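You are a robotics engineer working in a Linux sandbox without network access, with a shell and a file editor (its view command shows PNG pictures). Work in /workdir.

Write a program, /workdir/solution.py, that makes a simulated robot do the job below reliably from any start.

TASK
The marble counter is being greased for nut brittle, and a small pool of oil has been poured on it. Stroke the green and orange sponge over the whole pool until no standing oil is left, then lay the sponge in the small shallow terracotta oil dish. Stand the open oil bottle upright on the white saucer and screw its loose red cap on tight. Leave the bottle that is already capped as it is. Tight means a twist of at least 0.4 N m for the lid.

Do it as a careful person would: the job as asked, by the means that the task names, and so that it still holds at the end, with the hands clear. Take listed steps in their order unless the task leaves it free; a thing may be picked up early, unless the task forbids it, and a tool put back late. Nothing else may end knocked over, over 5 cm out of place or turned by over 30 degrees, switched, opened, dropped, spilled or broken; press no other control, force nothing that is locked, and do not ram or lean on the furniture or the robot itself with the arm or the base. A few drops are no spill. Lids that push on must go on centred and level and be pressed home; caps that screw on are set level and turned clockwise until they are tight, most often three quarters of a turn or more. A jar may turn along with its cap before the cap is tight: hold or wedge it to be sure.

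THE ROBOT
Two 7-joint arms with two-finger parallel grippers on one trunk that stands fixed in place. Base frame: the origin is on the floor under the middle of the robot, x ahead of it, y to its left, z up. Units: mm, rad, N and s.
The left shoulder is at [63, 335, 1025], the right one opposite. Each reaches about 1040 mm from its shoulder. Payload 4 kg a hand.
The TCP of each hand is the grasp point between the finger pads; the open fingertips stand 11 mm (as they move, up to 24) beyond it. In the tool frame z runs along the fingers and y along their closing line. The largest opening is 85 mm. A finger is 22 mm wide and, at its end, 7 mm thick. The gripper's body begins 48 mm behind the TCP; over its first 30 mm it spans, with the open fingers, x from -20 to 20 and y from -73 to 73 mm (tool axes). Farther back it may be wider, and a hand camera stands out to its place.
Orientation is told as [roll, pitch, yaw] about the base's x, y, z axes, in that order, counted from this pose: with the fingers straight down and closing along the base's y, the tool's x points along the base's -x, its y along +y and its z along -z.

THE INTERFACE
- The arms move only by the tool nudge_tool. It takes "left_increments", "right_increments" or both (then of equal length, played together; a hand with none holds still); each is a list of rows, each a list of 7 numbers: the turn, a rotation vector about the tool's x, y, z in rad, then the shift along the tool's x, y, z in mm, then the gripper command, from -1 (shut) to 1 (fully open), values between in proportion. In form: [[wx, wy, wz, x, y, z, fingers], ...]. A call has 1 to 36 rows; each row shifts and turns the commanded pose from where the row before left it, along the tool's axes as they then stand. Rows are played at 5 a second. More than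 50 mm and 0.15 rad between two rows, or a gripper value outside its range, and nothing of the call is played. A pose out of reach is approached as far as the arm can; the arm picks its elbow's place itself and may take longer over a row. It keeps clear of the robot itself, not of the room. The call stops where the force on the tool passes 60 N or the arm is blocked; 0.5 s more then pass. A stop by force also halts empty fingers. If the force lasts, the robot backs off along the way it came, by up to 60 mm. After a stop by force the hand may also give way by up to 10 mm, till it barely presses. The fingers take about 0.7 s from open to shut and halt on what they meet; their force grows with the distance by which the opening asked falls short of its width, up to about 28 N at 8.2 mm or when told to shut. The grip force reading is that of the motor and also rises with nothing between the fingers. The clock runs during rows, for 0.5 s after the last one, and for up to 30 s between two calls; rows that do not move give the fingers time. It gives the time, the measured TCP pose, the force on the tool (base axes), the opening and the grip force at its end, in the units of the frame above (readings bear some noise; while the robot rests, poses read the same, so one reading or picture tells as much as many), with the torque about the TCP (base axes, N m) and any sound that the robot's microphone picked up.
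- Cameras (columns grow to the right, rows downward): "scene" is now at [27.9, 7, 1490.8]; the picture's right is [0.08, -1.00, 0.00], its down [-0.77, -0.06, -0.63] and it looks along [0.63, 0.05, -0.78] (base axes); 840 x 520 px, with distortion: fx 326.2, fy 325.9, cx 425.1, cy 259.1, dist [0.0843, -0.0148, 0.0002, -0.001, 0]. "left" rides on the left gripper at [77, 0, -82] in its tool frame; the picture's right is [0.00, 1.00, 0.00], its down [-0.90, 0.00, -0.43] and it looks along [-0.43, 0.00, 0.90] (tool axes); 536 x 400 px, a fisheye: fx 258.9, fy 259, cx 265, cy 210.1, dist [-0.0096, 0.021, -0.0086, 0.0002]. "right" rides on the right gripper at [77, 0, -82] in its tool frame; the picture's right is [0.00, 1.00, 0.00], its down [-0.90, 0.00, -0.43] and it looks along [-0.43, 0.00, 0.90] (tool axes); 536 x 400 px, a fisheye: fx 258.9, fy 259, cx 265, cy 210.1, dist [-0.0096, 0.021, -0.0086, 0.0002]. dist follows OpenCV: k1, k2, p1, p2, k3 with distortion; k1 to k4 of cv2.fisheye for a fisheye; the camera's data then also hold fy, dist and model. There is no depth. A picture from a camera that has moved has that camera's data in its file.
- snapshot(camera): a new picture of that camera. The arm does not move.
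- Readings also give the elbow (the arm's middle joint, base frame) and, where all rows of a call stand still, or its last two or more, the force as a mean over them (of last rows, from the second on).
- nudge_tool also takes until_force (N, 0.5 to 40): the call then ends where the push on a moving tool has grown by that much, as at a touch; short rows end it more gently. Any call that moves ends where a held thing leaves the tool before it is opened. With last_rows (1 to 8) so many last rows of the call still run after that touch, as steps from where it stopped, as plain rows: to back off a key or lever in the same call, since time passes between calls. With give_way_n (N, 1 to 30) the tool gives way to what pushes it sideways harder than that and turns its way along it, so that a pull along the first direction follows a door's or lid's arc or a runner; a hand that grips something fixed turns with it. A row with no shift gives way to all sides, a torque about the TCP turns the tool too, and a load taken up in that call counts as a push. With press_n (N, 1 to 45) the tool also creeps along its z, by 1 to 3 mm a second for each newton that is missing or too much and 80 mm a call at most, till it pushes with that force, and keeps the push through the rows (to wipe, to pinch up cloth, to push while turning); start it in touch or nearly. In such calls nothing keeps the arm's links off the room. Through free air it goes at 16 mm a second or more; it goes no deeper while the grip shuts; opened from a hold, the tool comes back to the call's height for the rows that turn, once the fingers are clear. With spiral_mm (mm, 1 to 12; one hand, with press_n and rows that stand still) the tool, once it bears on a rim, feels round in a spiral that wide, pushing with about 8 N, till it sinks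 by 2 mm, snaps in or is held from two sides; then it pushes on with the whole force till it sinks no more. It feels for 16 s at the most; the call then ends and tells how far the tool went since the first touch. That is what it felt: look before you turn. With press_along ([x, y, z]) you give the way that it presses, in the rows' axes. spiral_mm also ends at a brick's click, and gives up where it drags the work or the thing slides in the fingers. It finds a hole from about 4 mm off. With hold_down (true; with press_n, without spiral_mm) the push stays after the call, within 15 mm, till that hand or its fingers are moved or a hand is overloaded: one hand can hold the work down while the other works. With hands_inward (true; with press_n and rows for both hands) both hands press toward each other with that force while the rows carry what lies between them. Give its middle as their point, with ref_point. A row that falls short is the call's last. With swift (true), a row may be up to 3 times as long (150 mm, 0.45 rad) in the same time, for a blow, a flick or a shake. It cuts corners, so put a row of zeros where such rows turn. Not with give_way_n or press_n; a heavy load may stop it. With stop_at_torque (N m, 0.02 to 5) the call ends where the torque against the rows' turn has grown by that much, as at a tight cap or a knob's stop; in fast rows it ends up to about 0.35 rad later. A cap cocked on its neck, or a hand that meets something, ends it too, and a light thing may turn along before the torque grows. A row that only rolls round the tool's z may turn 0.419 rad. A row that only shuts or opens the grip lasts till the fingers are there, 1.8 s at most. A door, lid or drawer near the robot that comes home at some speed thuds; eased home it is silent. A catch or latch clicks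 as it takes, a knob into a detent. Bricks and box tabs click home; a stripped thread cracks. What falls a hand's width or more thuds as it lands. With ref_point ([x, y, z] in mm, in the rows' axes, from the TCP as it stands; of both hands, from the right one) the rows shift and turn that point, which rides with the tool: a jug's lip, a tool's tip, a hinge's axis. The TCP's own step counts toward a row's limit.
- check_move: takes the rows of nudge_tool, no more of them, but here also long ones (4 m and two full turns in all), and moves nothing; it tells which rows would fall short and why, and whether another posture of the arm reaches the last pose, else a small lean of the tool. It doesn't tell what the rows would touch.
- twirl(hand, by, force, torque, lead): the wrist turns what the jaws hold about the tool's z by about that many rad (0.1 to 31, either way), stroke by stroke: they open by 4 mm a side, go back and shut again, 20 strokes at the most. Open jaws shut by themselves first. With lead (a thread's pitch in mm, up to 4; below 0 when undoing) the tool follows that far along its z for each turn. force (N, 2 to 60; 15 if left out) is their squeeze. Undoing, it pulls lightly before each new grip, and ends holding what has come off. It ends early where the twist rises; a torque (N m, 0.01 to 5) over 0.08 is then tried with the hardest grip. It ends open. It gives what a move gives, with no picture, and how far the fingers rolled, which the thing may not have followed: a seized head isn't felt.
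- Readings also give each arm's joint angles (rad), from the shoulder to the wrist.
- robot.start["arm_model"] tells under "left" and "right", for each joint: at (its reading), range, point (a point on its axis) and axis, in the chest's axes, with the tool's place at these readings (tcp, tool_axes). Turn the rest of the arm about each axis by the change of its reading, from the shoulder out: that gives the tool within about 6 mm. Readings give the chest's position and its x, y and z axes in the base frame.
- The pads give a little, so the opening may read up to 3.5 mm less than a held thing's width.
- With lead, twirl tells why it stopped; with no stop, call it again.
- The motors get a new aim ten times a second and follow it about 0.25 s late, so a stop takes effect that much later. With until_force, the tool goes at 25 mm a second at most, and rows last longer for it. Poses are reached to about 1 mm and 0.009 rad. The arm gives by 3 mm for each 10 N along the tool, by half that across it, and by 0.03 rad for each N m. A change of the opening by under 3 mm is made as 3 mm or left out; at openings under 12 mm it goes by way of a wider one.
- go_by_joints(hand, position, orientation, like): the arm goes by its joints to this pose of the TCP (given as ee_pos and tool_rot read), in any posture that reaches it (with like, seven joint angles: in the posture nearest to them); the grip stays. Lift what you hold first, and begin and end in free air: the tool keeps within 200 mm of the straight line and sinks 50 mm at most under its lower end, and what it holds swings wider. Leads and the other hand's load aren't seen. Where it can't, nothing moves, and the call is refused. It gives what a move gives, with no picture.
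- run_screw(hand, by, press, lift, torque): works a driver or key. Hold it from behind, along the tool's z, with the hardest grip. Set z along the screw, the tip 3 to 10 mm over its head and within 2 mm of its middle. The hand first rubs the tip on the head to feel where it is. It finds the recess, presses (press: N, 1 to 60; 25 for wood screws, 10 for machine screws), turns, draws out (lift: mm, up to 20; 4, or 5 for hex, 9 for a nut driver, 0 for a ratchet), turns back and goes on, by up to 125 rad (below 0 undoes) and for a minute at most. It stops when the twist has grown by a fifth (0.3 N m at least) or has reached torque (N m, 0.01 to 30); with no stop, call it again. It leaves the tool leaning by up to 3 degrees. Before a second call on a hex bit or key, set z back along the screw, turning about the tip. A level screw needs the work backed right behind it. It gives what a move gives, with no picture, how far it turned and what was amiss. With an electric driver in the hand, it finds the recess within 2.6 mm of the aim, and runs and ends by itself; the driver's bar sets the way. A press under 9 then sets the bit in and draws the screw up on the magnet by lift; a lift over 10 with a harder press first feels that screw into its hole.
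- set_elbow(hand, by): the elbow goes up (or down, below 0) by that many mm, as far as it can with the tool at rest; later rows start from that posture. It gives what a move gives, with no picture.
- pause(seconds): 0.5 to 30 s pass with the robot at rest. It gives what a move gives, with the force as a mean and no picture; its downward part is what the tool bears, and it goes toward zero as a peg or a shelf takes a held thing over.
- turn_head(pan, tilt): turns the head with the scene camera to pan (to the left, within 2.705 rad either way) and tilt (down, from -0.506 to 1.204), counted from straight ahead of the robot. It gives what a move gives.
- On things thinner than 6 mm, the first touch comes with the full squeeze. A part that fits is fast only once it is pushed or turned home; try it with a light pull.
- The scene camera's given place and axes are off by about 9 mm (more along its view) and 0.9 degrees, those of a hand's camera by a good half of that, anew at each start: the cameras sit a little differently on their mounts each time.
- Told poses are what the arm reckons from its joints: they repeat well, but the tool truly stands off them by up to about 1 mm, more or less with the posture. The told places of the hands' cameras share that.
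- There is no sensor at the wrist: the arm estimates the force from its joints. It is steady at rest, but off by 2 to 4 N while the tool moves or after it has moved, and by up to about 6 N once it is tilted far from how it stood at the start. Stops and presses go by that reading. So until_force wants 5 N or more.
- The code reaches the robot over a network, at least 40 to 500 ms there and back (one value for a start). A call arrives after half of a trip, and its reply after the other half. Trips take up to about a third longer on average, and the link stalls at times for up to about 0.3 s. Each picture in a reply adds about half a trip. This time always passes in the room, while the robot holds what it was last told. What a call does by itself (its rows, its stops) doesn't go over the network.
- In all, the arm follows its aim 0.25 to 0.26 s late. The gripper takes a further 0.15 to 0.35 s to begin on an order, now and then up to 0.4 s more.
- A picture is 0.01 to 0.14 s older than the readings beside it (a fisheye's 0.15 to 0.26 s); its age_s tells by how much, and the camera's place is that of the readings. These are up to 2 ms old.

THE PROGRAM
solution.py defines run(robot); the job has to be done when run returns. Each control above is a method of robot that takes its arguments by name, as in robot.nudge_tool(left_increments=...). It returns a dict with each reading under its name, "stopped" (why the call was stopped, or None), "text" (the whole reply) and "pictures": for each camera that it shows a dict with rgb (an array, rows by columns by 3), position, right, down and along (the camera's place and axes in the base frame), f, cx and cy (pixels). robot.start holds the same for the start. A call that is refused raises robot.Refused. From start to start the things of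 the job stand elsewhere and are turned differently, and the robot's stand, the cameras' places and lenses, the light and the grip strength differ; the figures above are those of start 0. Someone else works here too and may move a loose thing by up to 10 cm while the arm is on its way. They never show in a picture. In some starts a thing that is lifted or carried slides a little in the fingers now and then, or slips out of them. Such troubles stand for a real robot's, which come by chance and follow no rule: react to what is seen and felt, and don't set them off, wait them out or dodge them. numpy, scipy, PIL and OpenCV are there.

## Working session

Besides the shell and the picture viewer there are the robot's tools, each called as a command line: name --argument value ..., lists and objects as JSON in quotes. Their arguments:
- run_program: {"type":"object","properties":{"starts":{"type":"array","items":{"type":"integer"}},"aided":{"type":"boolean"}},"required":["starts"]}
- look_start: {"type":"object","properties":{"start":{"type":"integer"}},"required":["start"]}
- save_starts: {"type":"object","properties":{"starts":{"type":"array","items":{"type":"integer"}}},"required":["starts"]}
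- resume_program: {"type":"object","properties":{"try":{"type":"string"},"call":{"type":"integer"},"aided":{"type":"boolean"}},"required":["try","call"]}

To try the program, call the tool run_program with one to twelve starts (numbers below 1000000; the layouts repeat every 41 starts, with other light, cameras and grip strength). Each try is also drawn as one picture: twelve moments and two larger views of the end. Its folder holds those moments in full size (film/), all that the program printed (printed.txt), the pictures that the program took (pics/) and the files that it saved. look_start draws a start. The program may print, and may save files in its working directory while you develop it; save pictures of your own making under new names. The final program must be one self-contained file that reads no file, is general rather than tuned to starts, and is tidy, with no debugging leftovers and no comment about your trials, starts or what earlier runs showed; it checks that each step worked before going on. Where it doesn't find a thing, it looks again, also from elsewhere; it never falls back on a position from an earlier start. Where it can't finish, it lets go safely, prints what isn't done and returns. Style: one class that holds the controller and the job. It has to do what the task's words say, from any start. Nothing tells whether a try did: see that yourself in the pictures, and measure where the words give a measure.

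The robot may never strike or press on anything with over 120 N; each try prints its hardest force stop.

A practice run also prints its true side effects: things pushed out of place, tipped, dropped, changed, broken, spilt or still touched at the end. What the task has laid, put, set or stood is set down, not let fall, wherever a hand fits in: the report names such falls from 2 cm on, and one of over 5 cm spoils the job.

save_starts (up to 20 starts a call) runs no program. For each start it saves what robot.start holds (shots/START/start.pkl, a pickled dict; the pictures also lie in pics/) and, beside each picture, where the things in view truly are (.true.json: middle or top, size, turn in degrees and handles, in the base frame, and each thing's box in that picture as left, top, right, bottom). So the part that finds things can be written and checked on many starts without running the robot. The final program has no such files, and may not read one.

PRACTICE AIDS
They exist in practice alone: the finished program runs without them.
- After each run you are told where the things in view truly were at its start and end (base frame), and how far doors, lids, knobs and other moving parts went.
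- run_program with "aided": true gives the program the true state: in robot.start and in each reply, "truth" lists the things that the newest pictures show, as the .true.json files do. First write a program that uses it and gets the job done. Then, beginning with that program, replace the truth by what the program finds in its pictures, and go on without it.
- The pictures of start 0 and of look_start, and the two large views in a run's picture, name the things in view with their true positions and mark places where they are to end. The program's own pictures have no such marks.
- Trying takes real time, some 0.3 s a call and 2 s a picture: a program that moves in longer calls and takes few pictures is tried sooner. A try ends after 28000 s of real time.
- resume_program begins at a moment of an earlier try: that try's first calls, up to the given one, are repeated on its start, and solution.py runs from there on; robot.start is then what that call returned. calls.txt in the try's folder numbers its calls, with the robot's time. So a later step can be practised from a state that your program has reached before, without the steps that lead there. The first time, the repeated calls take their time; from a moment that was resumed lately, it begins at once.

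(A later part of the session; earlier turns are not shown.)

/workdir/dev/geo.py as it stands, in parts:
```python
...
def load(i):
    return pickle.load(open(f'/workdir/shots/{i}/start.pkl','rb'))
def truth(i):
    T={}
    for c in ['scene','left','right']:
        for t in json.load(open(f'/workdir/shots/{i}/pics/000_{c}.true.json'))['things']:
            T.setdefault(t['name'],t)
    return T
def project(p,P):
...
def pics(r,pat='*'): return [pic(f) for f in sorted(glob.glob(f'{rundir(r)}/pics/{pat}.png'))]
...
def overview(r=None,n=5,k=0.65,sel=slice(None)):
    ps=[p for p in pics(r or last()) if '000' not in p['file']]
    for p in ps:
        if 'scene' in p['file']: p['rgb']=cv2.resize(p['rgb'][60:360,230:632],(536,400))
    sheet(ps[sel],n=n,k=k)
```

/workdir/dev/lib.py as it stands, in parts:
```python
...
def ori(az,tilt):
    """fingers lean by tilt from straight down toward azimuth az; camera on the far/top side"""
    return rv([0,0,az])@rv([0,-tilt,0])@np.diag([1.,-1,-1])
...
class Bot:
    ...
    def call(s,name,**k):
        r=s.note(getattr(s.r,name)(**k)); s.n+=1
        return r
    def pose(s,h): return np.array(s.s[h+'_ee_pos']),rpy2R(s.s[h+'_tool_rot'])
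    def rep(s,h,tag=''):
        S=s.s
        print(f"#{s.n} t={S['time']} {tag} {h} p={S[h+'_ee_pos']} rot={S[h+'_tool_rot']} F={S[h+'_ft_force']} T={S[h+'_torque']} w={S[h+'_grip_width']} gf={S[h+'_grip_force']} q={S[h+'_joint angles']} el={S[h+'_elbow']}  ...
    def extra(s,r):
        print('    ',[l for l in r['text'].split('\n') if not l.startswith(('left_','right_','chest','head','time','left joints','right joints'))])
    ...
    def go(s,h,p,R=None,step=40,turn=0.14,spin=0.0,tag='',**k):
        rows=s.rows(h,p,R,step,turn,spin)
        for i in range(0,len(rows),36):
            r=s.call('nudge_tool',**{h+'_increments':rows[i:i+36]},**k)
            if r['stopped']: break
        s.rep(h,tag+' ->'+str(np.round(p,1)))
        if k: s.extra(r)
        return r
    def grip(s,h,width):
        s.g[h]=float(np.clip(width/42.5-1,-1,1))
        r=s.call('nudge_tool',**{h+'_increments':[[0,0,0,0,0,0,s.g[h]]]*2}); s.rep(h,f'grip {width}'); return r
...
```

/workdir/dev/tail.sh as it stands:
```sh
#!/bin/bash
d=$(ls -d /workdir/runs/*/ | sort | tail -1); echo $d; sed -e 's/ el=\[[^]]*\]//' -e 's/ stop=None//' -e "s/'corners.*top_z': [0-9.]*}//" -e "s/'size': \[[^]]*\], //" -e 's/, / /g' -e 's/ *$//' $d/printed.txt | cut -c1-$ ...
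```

resume_program --try "runs/008_start13" --call 98 --aided true

```text
start 13: the program ran to its end; ended at 154 s after 24 calls; force stops 0; side effects: oil bottle is still touched; oil bottle/cap is still touched; picture: runs/009_start13/film.png
truly, at the start (base frame, mm): polishing pad middle [552.0, -110.0, 946.0]; board oil dish middle [623.0, 78.0, 941.0], turned -97.0 degrees; oil bottle middle [960.0, 60.0, 1029.0], turned 121.0 degrees; saucer middle [398.0, -79.0, 938.0], turned 6.0 degrees; hob front left knob middle [440.0, 210.0, 950.0], turned to 0.0 degrees (shut 0.0, open 160.0); hob back left knob middle [560.0, 210.0, 950.0], turned to 0.0 degrees (shut 0.0, open 160.0); curtain ring middle [282.0, 171.0, 870.0], slid to 0.0 (shut 0.0, open 160.0); curtain ring middle [282.0, 35.0, 870.0], slid to 0.0 (shut 0.0, open 80.0); curtain ring middle [282.0, 262.0, 870.0], slid to 0.0 (shut 0.0, open 241.0); lid middle [670.0, -100.0, 938.0], turned -90.0 degrees; hob back right knob middle [680.0, 210.0, 950.0], turned to 0.0 degrees (shut 0.0, open 160.0)
truly, at the end (base frame, mm): polishing pad middle [629.0, 82.0, 967.0]; board oil dish middle [623.0, 78.0, 941.0], turned -97.0 degrees; oil bottle middle [398.0, -78.0, 1035.0], turned 162.0 degrees; saucer middle [398.0, -79.0, 938.0], turned 6.0 degrees; lid middle [398.0, -75.0, 1129.0], turned 96.0 degrees; curtain ring middle [282.0, 35.0, 870.0], slid to 0.0 (shut 0.0, open 80.0); hob front left knob middle [440.0, 210.0, 950.0], turned to 0.0 degrees (shut 0.0, open 160.0); curtain ring middle [282.0, 171.0, 870.0], slid to 0.0 (shut 0.0, open 160.0); hob back left knob middle [560.0, 210.0, 950.0], turned to 0.0 degrees (shut 0.0, open 160.0); curtain ring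 middle [282.0, 262.0, 870.0], slid to 0.0 (shut 0.0, open 241.0); hob back right knob middle [680.0, 210.0, 950.0], turned to 0.0 degrees (shut 0.0, open 160.0); curtain ring middle [282.0, -332.0, 700.0], slid to 0.0 (shut 0.0, open 80.0); vinegar bottle middle [787.0, 86.0, 1029.0], turned -80.0 degrees; lid middle [787.0, 86.0, 1123.0], turned -80.0 degrees
truly, parts that move: hob front left knob turns from 0 (shut) to 160 (open) degrees: 0 at the start, 0 to 0 on the way, 0 at the end; hob back left knob turns from 0 (shut) to 160 (open) degrees: 0 at the start, 0 to 0 on the way, 0 at the end; curtain ring slides from 0 (shut) to 160 (open) mm: 0 at the start, 0 to 0 on the way, 0 at the end; curtain ring slides from 0 (shut) to 80 (open) mm: 0 at the start, 0 to 0 on the way, 0 at the end; curtain ring slides from 0 (shut) to 241 (open) mm: 0 at the start, 0 to 0 on the way, 0 at the end; hob back right knob turns from 0 (shut) to 160 (open) degrees: 0 at the start, 0 to 0 on the way, 0 at the end; curtain ring slides from 0 (shut) to 321 (open) mm: 0 at the start, 0 to 0 on the way, 0 at the end; curtain ring slides from 0 (shut) to 401 (open) mm: 0 at the start, 0 to 0 on the way, 0 at the end
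```

```bash
cd /workdir/dev; ./tail.sh 400 | sed -e 's/ q=\[[^]]* / q7=/';  tail -3 ../runs/009*/calls.txt
```

```text
/workdir/runs/009_start13/
#1 t=129.5  ->[ 397  -77 1168] right p=[397.1 -76.6 1167.6] rot=[-0.001 -0.004 -1.049] F=[0.8 -1.1 -1.2] T=[0.15 0.24 0.19] w=31.4 gf=31.1 q7=1.347]
#3 t=132.8  ->[ 397  -77 1140] right p=[396.9 -77.0 1149.0] rot=[-0.002 -0.003 -1.05] F=[1.8 0.0 -0.4] T=[0.13 0.32 0.12] w=31.4 gf=30.5 q7=1.346] stop=stopped in row 11 (right hand): the force on the tool changed by as much as was asked; the commanded pose now lies on the row's line as far along as the tool got
     ["stopped in row 11 (right hand): the force on the tool changed by as much as was asked; the commanded pose now lies on the row's line as far along as the tool got"]
     [('oil bottle' [398.0 -77.0 1034.0] 178.0 0) ('lid' [397.0 -78.0 1135.0] 16.0 0)]
#5 t=134.9 turn0 right p=[397.3 -76.3 1144.7] rot=[0.002 -0.002 -1.548] F=[-0.1 -1.0 4.5] T=[0.21 0.0 0.4] w=31.4 gf=30.8 q7=0.869]
     []
     L [0.11 -0.2 0.05] [-0.5 -1.7 1.1]
     [('oil bottle' [397.0 -77.0 1034.0] 178.0 0) ('lid' [397.0 -77.0 1131.0] -12.0 0)]
#7 t=136.9 turn1 right p=[397.2 -76.6 1144.4] rot=[0.002 0.0 -2.049] F=[2.6 -1.3 5.8] T=[0.13 -0.02 0.21] w=31.4 gf=31.5 q7=0.391]
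     []
     L [0.31 -0.2 0.02] [-0.8 -1.3 1.0]
     [('oil bottle' [397.0 -77.0 1034.0] 178.0 0) ('lid' [397.0 -78.0 1131.0] -41.0 0)]
#9 t=139.0 turn2 right p=[397.9 -77.5 1144.0] rot=[-0.002 0.002 -2.545] F=[4.1 -0.8 4.6] T=[0.07 0.3 0.17] w=31.4 gf=30.9 q7=-0.082]
     []
     L [0.25 -0.18 -0.1] [-0.8 -1.4 1.2]
     [('oil bottle' [397.0 -78.0 1034.0] 178.0 0) ('lid' [397.0 -78.0 1131.0] -69.0 0)]
#11 t=141.0 turn3 right p=[397.8 -77.6 1143.7] rot=[-0.002 0.002 -3.049] F=[3.3 -0.2 4.9] T=[-0.04 -0.02 0.06] w=31.4 gf=31.2 q7=-0.567]
     []
     L [0.3 -0.22 -0.2] [-1.0 -0.8 2.3]
     [('oil bottle' [397.0 -77.0 1034.0] 178.0 0) ('lid' [397.0 -77.0 1130.0] -98.0 0)]
#13 t=143.0 turn4 right p=[397.7 -77.4 1143.7] rot=[-0.001 0.002 2.737] F=[3.4 -3.8 7.0] T=[0.2 0.05 0.26] w=31.4 gf=30.8 q7=-1.047]
     []
     L [0.24 -0.26 -0.22] [-1.3 -1.1 2.3]
     [('oil bottle' [397.0 -77.0 1034.0] 178.0 0) ('lid' [397.0 -77.0 1130.0] -127.0 0)]
#15 t=145.0 turn5 right p=[397.8 -77.8 1143.3] rot=[-0.004 -0.002 2.234] F=[1.4 -2.5 5.6] T=[0.12 -0.1 0.17] w=31.4 gf=30.5 q7=-1.532]
     []
     L [0.21 -0.24 -0.2] [-0.7 -1.0 1.7]
     [('oil bottle' [397.0 -77.0 1034.0] 178.0 0) ('lid' [397.0 -77.0 1130.0] -155.0 0)]
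#17 t=147.0 turn6 right p=[397.6 -77.8 1142.9] rot=[-0.001 -0.004 1.736] F=[2.7 -3.1 5.8] T=[-0.07 0.26 0.3] w=31.4 gf=30.6 q7=-2.012]
     []
     L [0.25 -0.14 -0.16] [-0.6 -0.3 1.7]
     [('oil bottle' [397.0 -77.0 1034.0] 178.0 0) ('lid' [397.0 -77.0 1129.0] 176.0 0)]
#19 t=149.1 turn7 right p=[397.6 -77.8 1142.6] rot=[0.002 -0.004 1.234] F=[-0.1 -1.3 5.1] T=[-0.23 -0.03 0.34] w=31.4 gf=30.9 q7=-2.496]
     []
     L [0.2 -0.09 -0.1] [-0.2 -0.1 1.3]
     [('oil bottle' [398.0 -77.0 1034.0] 178.0 0) ('lid' [398.0 -77.0 1129.0] 147.0 0)]
#21 t=151.2 turn8 right p=[397.0 -77.1 1142.4] rot=[0.0 -0.002 0.747] F=[-0.3 -2.5 5.2] T=[-0.1 0.0 0.37] w=31.4 gf=30.9 q7=-2.969]
     []
     L [0.25 -0.09 -0.39] [0.9 0.2 1.4]
     [('oil bottle' [397.0 -77.0 1034.0] 178.0 0) ('lid' [398.0 -77.0 1129.0] 119.0 0)]
#23 t=154.0 turn9 right p=[396.9 -75.4 1142.2] rot=[0.009 -0.004 0.248] F=[-0.3 3.0 -1.8] T=[0.26 -0.18 0.58] w=31.7 gf=30.6 q7=-3.067]
     []
     L [0.27 -0.13 -0.56] [-0.4 -4.4 0.7]
     [('oil bottle' [398.0 -78.0 1035.0] 162.0 1) ('lid' [398.0 -75.0 1129.0] 96.0 2)]

120 151.4 s snapshot
121 154.0 s nudge_tool
122 154.2 s snapshot
```

```bash
cd /workdir; cat > solution.py <<'E'
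import sys; sys.path.insert(0,'/workdir/dev')
from lib import *
def run(robot):
    b=Bot(robot); D=np.radians; h='right'; b.g={'left':-1,'right':-1}
    def T(r): return [(t['centre'],t['yaw'],t['tilt']) for t in r['truth'] if t['name'] in('lid','oil bottle') and t['centre'][0]<600]
    b.grip(h,48)
    b.go(h,[397,-77,1143],ori(D(45),0),spin=D(150),turn=0.14)
    b.grip(h,0)
    for i in range(20):
        r=b.call('nudge_tool',right_increments=[[0,0,0.06 if i else 0,0,0,0,-1]]+[[0,0,0,0,0,0,-1]]*3)
        print(i,r['right_tool_rot'][2],r['right_joint angles'][6],'R',r['right_torque'],r['right_ft_force'],'L',r['left_torque'],r['left_ft_force'],r['left_tool_rot'][2],T(b.call('snapshot',camera='scene')))
    b.grip(h,48); r=b.call('pause',seconds=1); print('R',r['right_torque'],'L',r['left_torque'],r['left_tool_rot'],T(b.call('snapshot',camera='scene')))
    print(' '*3000)
E
```

```text
(no output)
```

resume_program --try "runs/009_start13" --call 117 --aided true

```text
start 13: the program ran to its end; ended at 197 s after 46 calls; force stops 0; side effects: oil bottle is still touched; picture: runs/010_start13/film.png
truly, at the start (base frame, mm): polishing pad middle [552.0, -110.0, 946.0]; board oil dish middle [623.0, 78.0, 941.0], turned -97.0 degrees; oil bottle middle [960.0, 60.0, 1029.0], turned 121.0 degrees; saucer middle [398.0, -79.0, 938.0], turned 6.0 degrees; hob front left knob middle [440.0, 210.0, 950.0], turned to 0.0 degrees (shut 0.0, open 160.0); hob back left knob middle [560.0, 210.0, 950.0], turned to 0.0 degrees (shut 0.0, open 160.0); curtain ring middle [282.0, 171.0, 870.0], slid to 0.0 (shut 0.0, open 160.0); curtain ring middle [282.0, 35.0, 870.0], slid to 0.0 (shut 0.0, open 80.0); curtain ring middle [282.0, 262.0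, 870.0], slid to 0.0 (shut 0.0, open 241.0); lid middle [670.0, -100.0, 938.0], turned -90.0 degrees; hob back right knob middle [680.0, 210.0, 950.0], turned to 0.0 degrees (shut 0.0, open 160.0)
truly, at the end (base frame, mm): polishing pad middle [629.0, 82.0, 967.0]; board oil dish middle [623.0, 78.0, 941.0], turned -97.0 degrees; oil bottle middle [398.0, -77.0, 1034.0], turned 178.0 degrees; saucer middle [398.0, -79.0, 938.0], turned 6.0 degrees; lid middle [398.0, -77.0, 1129.0], turned 104.0 degrees; curtain ring middle [282.0, 35.0, 870.0], slid to 0.0 (shut 0.0, open 80.0); hob front left knob middle [440.0, 210.0, 950.0], turned to 0.0 degrees (shut 0.0, open 160.0); curtain ring middle [282.0, 171.0, 870.0], slid to 0.0 (shut 0.0, open 160.0); hob back left knob middle [560.0, 210.0, 950.0], turned to 0.0 degrees (shut 0.0, open 160.0); curtain ring middle [282.0, 262.0, 870.0], slid to 0.0 (shut 0.0, open 241.0); hob back right knob middle [680.0, 210.0, 950.0], turned to 0.0 degrees (shut 0.0, open 160.0); curtain ring middle [282.0, -332.0, 700.0], slid to 0.0 (shut 0.0, open 80.0); vinegar bottle middle [787.0, 86.0, 1029.0], turned -80.0 degrees; lid middle [787.0, 86.0, 1123.0], turned -80.0 degrees
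truly, parts that move: hob front left knob turns from 0 (shut) to 160 (open) degrees: 0 at the start, 0 to 0 on the way, 0 at the end; hob back left knob turns from 0 (shut) to 160 (open) degrees: 0 at the start, 0 to 0 on the way, 0 at the end; curtain ring slides from 0 (shut) to 160 (open) mm: 0 at the start, 0 to 0 on the way, 0 at the end; curtain ring slides from 0 (shut) to 80 (open) mm: 0 at the start, 0 to 0 on the way, 0 at the end; curtain ring slides from 0 (shut) to 241 (open) mm: 0 at the start, 0 to 0 on the way, 0 at the end; hob back right knob turns from 0 (shut) to 160 (open) degrees: 0 at the start, 0 to 0 on the way, 0 at the end
```

```bash
cd /workdir/dev; ./tail.sh 400 | sed -e 's/ q=\[[^]]* / q7=/'
```

```text
/workdir/runs/010_start13/
#1 t=151.2 grip 48 right p=[397.5 -78.0 1145.9] rot=[0.0 -0.002 1.238] F=[-1.3 1.1 -0.9] T=[-0.16 -0.2 0.33] w=48.0 gf=0.0 q7=-2.494]
#2 t=155.9  ->[ 397  -77 1143] right p=[396.5 -75.3 1139.9] rot=[-0.002 -0.004 -2.354] F=[0.6 1.2 -2.2] T=[-0.14 0.09 0.05] w=48.3 gf=0.0 q7=0.087]
#3 t=157.3 grip 0 right p=[397.1 -76.0 1140.2] rot=[0.002 -0.003 -2.358] F=[2.1 0.0 -0.4] T=[-0.25 0.02 0.04] w=30.7 gf=30.8 q7=0.086]
0 -2.356 0.086 R [-0.27 -0.02 0.03] [2.1 0.1 -0.6] L [0.13 -0.26 0.05] [-1.5 0.8 0.9] 1.578 [([397.0 -77.0 1034.0] 178.0 0) ([397.0 -76.0 1129.0] 146.0 0)]
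1 -2.414 0.028 R [0.11 -0.08 0.1] [2.8 -2.2 0.4] L [0.06 -0.34 0.0] [-1.7 0.7 0.8] 1.568 [([397.0 -77.0 1034.0] 178.0 0) ([396.0 -76.0 1129.0] 142.0 0)]
2 -2.48 -0.037 R [0.08 0.0 0.0] [3.0 -1.5 0.0] L [0.07 -0.38 -0.01] [-1.8 0.5 0.7] 1.56 [([397.0 -77.0 1034.0] 178.0 0) ([396.0 -76.0 1129.0] 138.0 1)]
3 -2.539 -0.093 R [-0.09 -0.09 0.05] [2.7 -0.9 -0.3] L [0.03 -0.42 0.1] [-2.0 0.5 1.1] 1.567 [([397.0 -77.0 1034.0] 178.0 0) ([396.0 -76.0 1129.0] 135.0 0)]
4 -2.597 -0.148 R [-0.05 0.14 0.1] [3.8 -0.8 -1.3] L [0.07 -0.5 0.08] [-2.0 0.2 1.2] 1.557 [([397.0 -77.0 1034.0] 178.0 1) ([396.0 -76.0 1129.0] 132.0 1)]
5 -2.656 -0.204 R [0.03 0.08 0.16] [2.7 -2.7 -0.4] L [0.08 -0.45 -0.1] [-1.4 0.5 1.2] 1.564 [([397.0 -77.0 1034.0] 178.0 0) ([396.0 -76.0 1129.0] 128.0 0)]
6 -2.711 -0.255 R [-0.01 0.25 0.31] [1.9 -1.4 -0.8] L [0.11 -0.37 -0.14] [-1.3 -0.1 1.3] 1.573 [([397.0 -77.0 1034.0] 178.0 0) ([397.0 -76.0 1129.0] 125.0 0)]
7 -2.77 -0.314 R [0.02 -0.05 0.43] [1.9 -3.2 -0.8] L [-0.07 -0.43 -0.27] [-1.3 0.8 1.4] 1.564 [([397.0 -77.0 1034.0] 178.0 1) ([396.0 -76.0 1129.0] 122.0 1)]
8 -2.825 -0.367 R [0.02 0.05 0.65] [2.7 -1.8 -0.8] L [-0.02 -0.41 -0.38] [-1.1 0.8 1.0] 1.557 [([397.0 -77.0 1034.0] 178.0 0) ([396.0 -76.0 1129.0] 119.0 1)]
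9 -2.881 -0.419 R [0.06 -0.2 0.77] [0.6 -1.6 -0.6] L [0.02 -0.39 -0.42] [-0.9 0.2 1.2] 1.564 [([397.0 -77.0 1034.0] 177.0 0) ([397.0 -76.0 1129.0] 116.0 0)]
10 -2.938 -0.475 R [-0.06 0.06 0.98] [2.1 -1.6 -0.7] L [-0.03 -0.42 -0.6] [-0.9 0.6 1.2] 1.557 [([397.0 -77.0 1034.0] 177.0 0) ([397.0 -76.0 1129.0] 112.0 0)]
11 -2.995 -0.531 R [-0.28 0.17 1.04] [3.5 -0.6 -2.0] L [-0.05 -0.42 -0.74] [-0.6 0.6 1.4] 1.548 [([397.0 -77.0 1034.0] 177.0 1) ([396.0 -76.0 1129.0] 109.0 1)]
12 -3.052 -0.586 R [0.12 -0.18 1.0] [1.1 -2.8 0.0] L [-0.07 -0.41 -0.78] [-0.5 0.5 1.6] 1.55 [([397.0 -77.0 1034.0] 177.0 1) ([396.0 -76.0 1129.0] 106.0 1)]
13 -3.117 -0.648 R [0.23 -0.42 0.89] [-0.6 -2.1 0.3] L [-0.04 -0.38 -0.74] [-0.2 0.5 1.6] 1.555 [([397.0 -77.0 1034.0] 177.0 0) ([397.0 -76.0 1129.0] 103.0 1)]
14 3.114 -0.698 R [0.01 -0.3 0.93] [0.3 -0.4 -1.6] L [-0.02 -0.37 -0.92] [0.7 -0.5 1.9] 1.564 [([397.0 -77.0 1034.0] 177.0 0) ([397.0 -76.0 1129.0] 102.0 0)]
15 3.049 -0.759 R [0.02 -0.32 1.0] [0.1 -1.7 -0.3] L [-0.02 -0.38 -0.94] [0.5 0.2 1.8] 1.554 [([397.0 -77.0 1034.0] 177.0 0) ([397.0 -76.0 1129.0] 102.0 0)]
16 2.991 -0.813 R [0.17 -0.09 0.8] [1.2 -1.4 -0.7] L [0.02 -0.35 -0.92] [0.9 -0.3 1.8] 1.569 [([397.0 -77.0 1034.0] 177.0 0) ([397.0 -76.0 1129.0] 102.0 0)]
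17 2.927 -0.878 R [0.0 0.23 0.67] [1.7 -1.8 -0.5] L [0.1 -0.35 -0.67] [0.9 0.3 2.0] 1.574 [([397.0 -77.0 1034.0] 177.0 0) ([397.0 -76.0 1129.0] 103.0 0)]
18 2.864 -0.937 R [0.31 0.35 0.83] [2.4 -3.9 0.3] L [0.12 -0.49 -0.8] [0.6 -0.1 1.8] 1.56 [([397.0 -77.0 1034.0] 177.0 0) ([397.0 -76.0 1129.0] 102.0 0)]
19 2.807 -0.991 R [0.29 0.29 0.91] [1.0 -2.7 -1.2] L [0.16 -0.42 -0.83] [1.1 -0.2 2.4] 1.571 [([397.0 -77.0 1034.0] 177.0 0) ([397.0 -76.0 1129.0] 102.0 0)]
#44 t=195.0 grip 48 right p=[396.1 -75.8 1139.9] rot=[0.005 -0.003 2.78] F=[-0.7 -1.5 -1.7] T=[0.16 0.01 0.11] w=48.0 gf=0.0 q7=-1.016]
R [0.17 0.03 0.11] L [0.21 -0.38 -0.06] [0.025 1.391 1.593] [([398.0 -77.0 1034.0] 178.0 0) ([398.0 -77.0 1129.0] 104.0 0)]
```

```bash
cd /workdir
cat > solution.py <<'E'
import sys; sys.path.insert(0,'/workdir/dev')
from lib import *
def run(robot):
    b=Bot(robot); D=np.radians; h='right'; b.g={'left':-1,'right':-1}
    def T(): 
        r=b.call('snapshot',camera='scene'); print('    ',[(t['centre'],t['yaw'],t['tilt']) for t in r['truth'] if t['name'] in('lid','oil bottle') and t['centre'][0]<600])
    for dx in (2,3.5,5):
        b.go(h,[397+dx,-77,1165])
        b.go(h,[397+dx,-77,1140],step=2,until_force=6); T()
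        r=b.call('nudge_tool',right_increments=[[0,0,0,0,0,0,-1]]*5,press_n=8); b.rep(h,'press'); T()
        p,R=b.pose(h); b.go(h,p+[0,0,20],step=5)
    b.go(h,[400.5,-77,1165]); b.go(h,[400.5,-77,1152])
    r=b.call('nudge_tool',right_increments=[[0,0,0,0,0,0,-1]]*5,press_n=8,spiral_mm=5); b.rep(h,'spiral'); b.extra(r); T()
    for i in range(2):
        r=b.call('twirl',hand=h,by=12,force=30,torque=0.65,lead=3.3); b.rep(h,'twirl'); b.extra(r); T()
    print(' '*3000)
E
```

```text
(no output)
```

resume_program --try "runs/008_start13" --call 98 --aided true

```text
start 13: the program ran to its end; ended at 211 s after 26 calls; force stops 0; side effects: oil bottle is still touched; picture: runs/011_start13/film.png
truly, at the start (base frame, mm): polishing pad middle [552.0, -110.0, 946.0]; board oil dish middle [623.0, 78.0, 941.0], turned -97.0 degrees; oil bottle middle [960.0, 60.0, 1029.0], turned 121.0 degrees; saucer middle [398.0, -79.0, 938.0], turned 6.0 degrees; hob front left knob middle [440.0, 210.0, 950.0], turned to 0.0 degrees (shut 0.0, open 160.0); hob back left knob middle [560.0, 210.0, 950.0], turned to 0.0 degrees (shut 0.0, open 160.0); curtain ring middle [282.0, 171.0, 870.0], slid to 0.0 (shut 0.0, open 160.0); curtain ring middle [282.0, 35.0, 870.0], slid to 0.0 (shut 0.0, open 80.0); curtain ring middle [282.0, 262.0, 870.0], slid to 0.0 (shut 0.0, open 241.0); lid middle [670.0, -100.0, 938.0], turned -90.0 degrees; hob back right knob middle [680.0, 210.0, 950.0], turned to 0.0 degrees (shut 0.0, open 160.0)
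truly, at the end (base frame, mm): polishing pad middle [629.0, 82.0, 967.0]; board oil dish middle [623.0, 78.0, 941.0], turned -97.0 degrees; oil bottle middle [399.0, -77.0, 1041.0], turned 178.0 degrees; saucer middle [398.0, -79.0, 938.0], turned 6.0 degrees; lid middle [399.0, -77.0, 1136.0], turned -16.0 degrees; curtain ring middle [282.0, 35.0, 870.0], slid to 0.0 (shut 0.0, open 80.0); hob front left knob middle [440.0, 210.0, 950.0], turned to 0.0 degrees (shut 0.0, open 160.0); curtain ring middle [282.0, 171.0, 870.0], slid to 0.0 (shut 0.0, open 160.0); hob back left knob middle [560.0, 210.0, 950.0], turned to 0.0 degrees (shut 0.0, open 160.0); curtain ring middle [282.0, 262.0, 870.0], slid to 0.0 (shut 0.0, open 241.0); hob back right knob middle [680.0, 210.0, 950.0], turned to 0.0 degrees (shut 0.0, open 160.0); curtain ring middle [282.0, -332.0, 700.0], slid to 0.0 (shut 0.0, open 80.0); vinegar bottle middle [787.0, 86.0, 1029.0], turned -80.0 degrees; lid middle [787.0, 86.0, 1123.0], turned -80.0 degrees
truly, parts that move: hob front left knob turns from 0 (shut) to 160 (open) degrees: 0 at the start, 0 to 0 on the way, 0 at the end; hob back left knob turns from 0 (shut) to 160 (open) degrees: 0 at the start, 0 to 0 on the way, 0 at the end; curtain ring slides from 0 (shut) to 160 (open) mm: 0 at the start, 0 to 0 on the way, 0 at the end; curtain ring slides from 0 (shut) to 80 (open) mm: 0 at the start, 0 to 0 on the way, 0 at the end; curtain ring slides from 0 (shut) to 241 (open) mm: 0 at the start, 0 to 0 on the way, 0 at the end; hob back right knob turns from 0 (shut) to 160 (open) degrees: 0 at the start, 0 to 0 on the way, 0 at the end
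```

```bash
cd /workdir/dev; ./tail.sh 500 | sed -e 's/ q=\[[^]]* / q7=/' -e 's/ stop=stopped in row.*/ STOP/' | grep -v 'force on the tool changed'
```

```text
/workdir/runs/011_start13/
#1 t=126.5  ->[ 399  -77 1165] right p=[398.4 -76.2 1164.5] rot=[0.003 -0.009 -3.141] F=[-2.2 -1.9 1.1] T=[0.32 -0.51 0.31] w=31.4 gf=30.6 q7=-0.651]
#2 t=129.8  ->[ 399  -77 1140] right p=[399.5 -77.2 1148.4] rot=[0.002 -0.009 -3.141] F=[0.4 -1.4 -0.6] T=[0.43 0.08 0.08] w=31.4 gf=30.7 q7=-0.648] STOP
     [([398.0 -77.0 1034.0] 178.0 0) ([398.0 -77.0 1132.0] -106.0 0)]
#4 t=131.9 press right p=[399.2 -77.0 1148.3] rot=[0.0 -0.005 -3.142] F=[-0.6 -2.6 7.6] T=[0.31 0.23 0.19] w=31.4 gf=31.0 q7=-0.649]
     [([398.0 -77.0 1034.0] 178.0 0) ([398.0 -77.0 1132.0] -106.0 0)]
#6 t=134.6  ->[ 399.2  -77.  1168.3] right p=[399.8 -77.3 1163.5] rot=[0.003 -0.008 -3.141] F=[-1.3 1.0 -1.7] T=[-0.05 -0.15 0.21] w=31.4 gf=31.0 q7=-0.648]
#7 t=136.2  ->[ 400.5  -77.  1165. ] right p=[400.0 -77.3 1165.3] rot=[0.003 -0.008 -3.141] F=[-2.3 -0.1 -1.3] T=[0.02 -0.41 0.15] w=31.4 gf=30.9 q7=-0.648]
#8 t=138.2  ->[ 400.5  -77.  1140. ] right p=[400.5 -77.2 1159.1] rot=[0.003 -0.008 -3.141] F=[-0.3 -0.4 -0.4] T=[0.05 0.08 0.16] w=31.4 gf=30.8 q7=-0.648] STOP
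     [([398.0 -78.0 1045.0] 178.0 0) ([399.0 -77.0 1142.0] -105.0 0)]
#10 t=140.2 press right p=[400.8 -77.2 1156.6] rot=[0.0 -0.007 -3.141] F=[-0.4 -0.1 9.0] T=[-0.09 0.13 0.22] w=31.4 gf=30.9 q7=-0.646]
     [([398.0 -77.0 1042.0] 178.0 0) ([399.0 -77.0 1140.0] -105.0 0)]
#12 t=141.9  ->[ 400.8  -77.2 1176.6] right p=[400.3 -77.4 1171.1] rot=[0.0 -0.007 -3.141] F=[0.3 -2.0 -3.2] T=[0.38 0.2 0.05] w=31.4 gf=31.5 q7=-0.646]
#13 t=142.8  ->[ 402  -77 1165] right p=[401.8 -77.4 1166.7] rot=[-0.002 -0.007 -3.141] F=[-1.3 -1.2 2.7] T=[0.17 -0.01 0.17] w=31.4 gf=30.7 q7=-0.644]
#14 t=144.3  ->[ 402  -77 1140] right p=[401.9 -77.3 1165.6] rot=[0.0 -0.007 -3.141] F=[0.9 -0.5 0.7] T=[0.2 0.28 0.11] w=31.4 gf=31.0 q7=-0.644] STOP
     [([398.0 -78.0 1042.0] 178.0 0) ([401.0 -77.0 1149.0] -105.0 0)]
#16 t=146.3 press right p=[401.7 -77.1 1162.9] rot=[-0.002 -0.005 -3.142] F=[2.4 -1.5 9.0] T=[0.13 0.63 0.15] w=31.4 gf=31.0 q7=-0.646]
     [([398.0 -77.0 1039.0] 178.0 0) ([401.0 -77.0 1146.0] -105.0 0)]
#18 t=148.1  ->[ 401.7  -77.1 1182.9] right p=[402.7 -77.4 1177.5] rot=[0.0 -0.007 -3.141] F=[-0.1 -1.9 -2.3] T=[0.19 0.07 0.13] w=31.4 gf=30.9 q7=-0.644]
#19 t=149.0  ->[ 400.5  -77.  1165. ] right p=[399.7 -76.6 1164.9] rot=[0.0 -0.007 -3.14] F=[1.1 1.3 -1.6] T=[-0.17 0.2 0.25] w=31.4 gf=31.1 q7=-0.648]
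#20 t=149.9  ->[ 400.5  -77.  1152. ] right p=[400.9 -77.4 1154.2] rot=[-0.002 -0.007 -3.141] F=[-1.7 1.0 4.6] T=[0.03 -0.08 0.35] w=31.4 gf=31.2 q7=-0.646]
#21 t=166.8 spiral right p=[401.9 -79.6 1153.8] rot=[-0.007 -0.012 3.115] F=[-1.2 3.1 6.3] T=[0.15 0.29 0.08] w=31.4 gf=31.4 q7=-0.661]
     ['the right tool went since the first touch: [1.2 -2.4 -0.5]']
     [([399.0 -79.0 1040.0] 178.0 1) ([401.0 -80.0 1137.0] -107.0 1)]
#23 t=197.0 twirl right p=[399.7 -77.2 1151.6] rot=[0.01 -0.01 2.575] F=[0.9 -0.5 -0.8] T=[0.11 0.12 0.25] w=47.4 gf=0.1 q7=-1.203] stop=the twist at the wrist rose to the torque asked for
     ['fingers rolled: 4.555' 'strokes: 4' 'stopped: the twist at the wrist rose to the torque asked for']
     [([399.0 -77.0 1041.0] 178.0 1) ([400.0 -77.0 1136.0] -13.0 1)]
#25 t=210.6 twirl right p=[398.9 -77.2 1151.9] rot=[0.011 -0.009 2.387] F=[0.7 -2.5 -1.8] T=[0.39 0.1 0.15] w=47.4 gf=0.0 q7=-1.384] stop=the twist at the wrist rose to the torque asked for
     ['fingers rolled: 0.017' 'strokes: 2' 'stopped: the twist at the wrist rose to the torque asked for']
     [([399.0 -77.0 1041.0] 178.0 1) ([399.0 -77.0 1136.0] -16.0 1)]
```

```bash
cd /workdir
cd dev; cat > col.py <<'E'
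from calib import *
np.set_printoptions(precision=2,suppress=True,linewidth=200)
def feat(rgb):
    l=np.log(cv2.GaussianBlur(rgb.astype(np.float32),(0,0),0.7)+6); return np.stack([l[...,0]-l[...,1],l[...,1]-l[...,2],l[...,1]],-1)
S={}
for i in range(30):
    s=load(i);T=truth(i); k=np.array(T['hob front left knob']['centre'])-[490,260,950]
    for c in('scene','left','right'):
        p=s['pictures'][c]; F=feat(p['rgb'])
        def at(P,r=1):
            u,v=project(p,P).round().astype(int)
            return F[max(v-r,0):v+r+1,max(u-r,0):u+r+1].reshape(-1,3)
        g=np.array([[x,y,930] for x in range(380,560,15) for y in range(40,190,15)])+k
        uv=project(p,g).round().astype(int); w=np.median(F[uv[:,1].clip(0,399),uv[:,0].clip(0,535)],0)
        S.setdefault(c+' white',[]).append(w)
        def add(n,a,key=None):
            if len(a): S.setdefault(n,[]).append((np.median(a,0) if key is None else a[np.argsort(a@key)[-max(1,len(a)//20):]].mean(0))-w)
        add('pool',at(k+[441,112,930],2))
        add('green',at(np.array(T['polishing pad']['centre'])+[0,0,16],2))
        d=np.array(T['board oil dish']['centre'])
        add('dishoil',at(d,1))
        if c=='scene':
            add('dishrim',at(d+[42,0,5],5),[1,0,0]); add('cap',at(k+[720,-50,942],7),[1,0,0]); add('mortar',at(k+[880,-15,1000],2))
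            add('glass',at(np.array(T['oil bottle']['centre'])+[0,0,50],1)); add('pestle',at(k+[940,-75,1085],6),[1,0,0])
            add('saucer',at(np.array(T['saucer']['centre']),3)); add('orange',at(np.array(T['polishing pad']['centre']),22),[1,1,0.5])
            add('curtain',at(k+[330,150,750],8),[-1,0,0])
for n,v in S.items(): print(f'{n:12s}',*[np.percentile(v,q,axis=0) for q in(8,50,92)])
E
python3 col.py
```

```text
scene white  [-0.03 -0.01  4.65] [0.02 0.03 4.85] [0.07 0.1  5.03]
pool         [-0.02  0.19 -0.17] [-0.01  0.21 -0.14] [-0.01  0.22 -0.07]
green        [-0.54 -0.   -0.86] [-0.47  0.36 -0.81] [ 0.    0.4  -0.68]
dishoil      [ 0.06  0.02 -1.35] [ 0.15  1.   -0.75] [ 0.18  1.29 -0.6 ]
dishrim      [ 0.43  0.22 -1.42] [ 0.55  0.29 -1.  ] [ 0.64  0.43 -0.65]
cap          [ 0.88  0.14 -1.85] [ 0.92  0.19 -1.42] [ 0.99  0.24 -1.31]
mortar       [-0.01  0.11 -1.81] [ 0.05  0.21 -1.46] [ 0.09  0.26 -0.96]
glass        [-0.02  0.1  -1.09] [-0.    0.27 -0.82] [ 0.03  0.42 -0.42]
pestle       [ 0.12  0.13 -1.57] [ 0.26  0.32 -1.27] [ 0.32  0.42 -0.73]
saucer       [ 0.01  0.02 -0.02] [0.01 0.03 0.05] [0.02 0.04 0.13]
orange       [ 0.3   0.35 -0.46] [ 0.34  0.4  -0.18] [0.38 0.43 0.  ]
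curtain      [-0.27  0.09 -1.73] [-0.22  0.11 -0.37] [ 0.12  0.17 -0.12]
left white   [-0.02  0.01  4.71] [0.03 0.04 4.84] [0.06 0.09 5.08]
right white  [-0.03  0.01  4.69] [0.02 0.04 4.85] [0.07 0.08 5.03]
```

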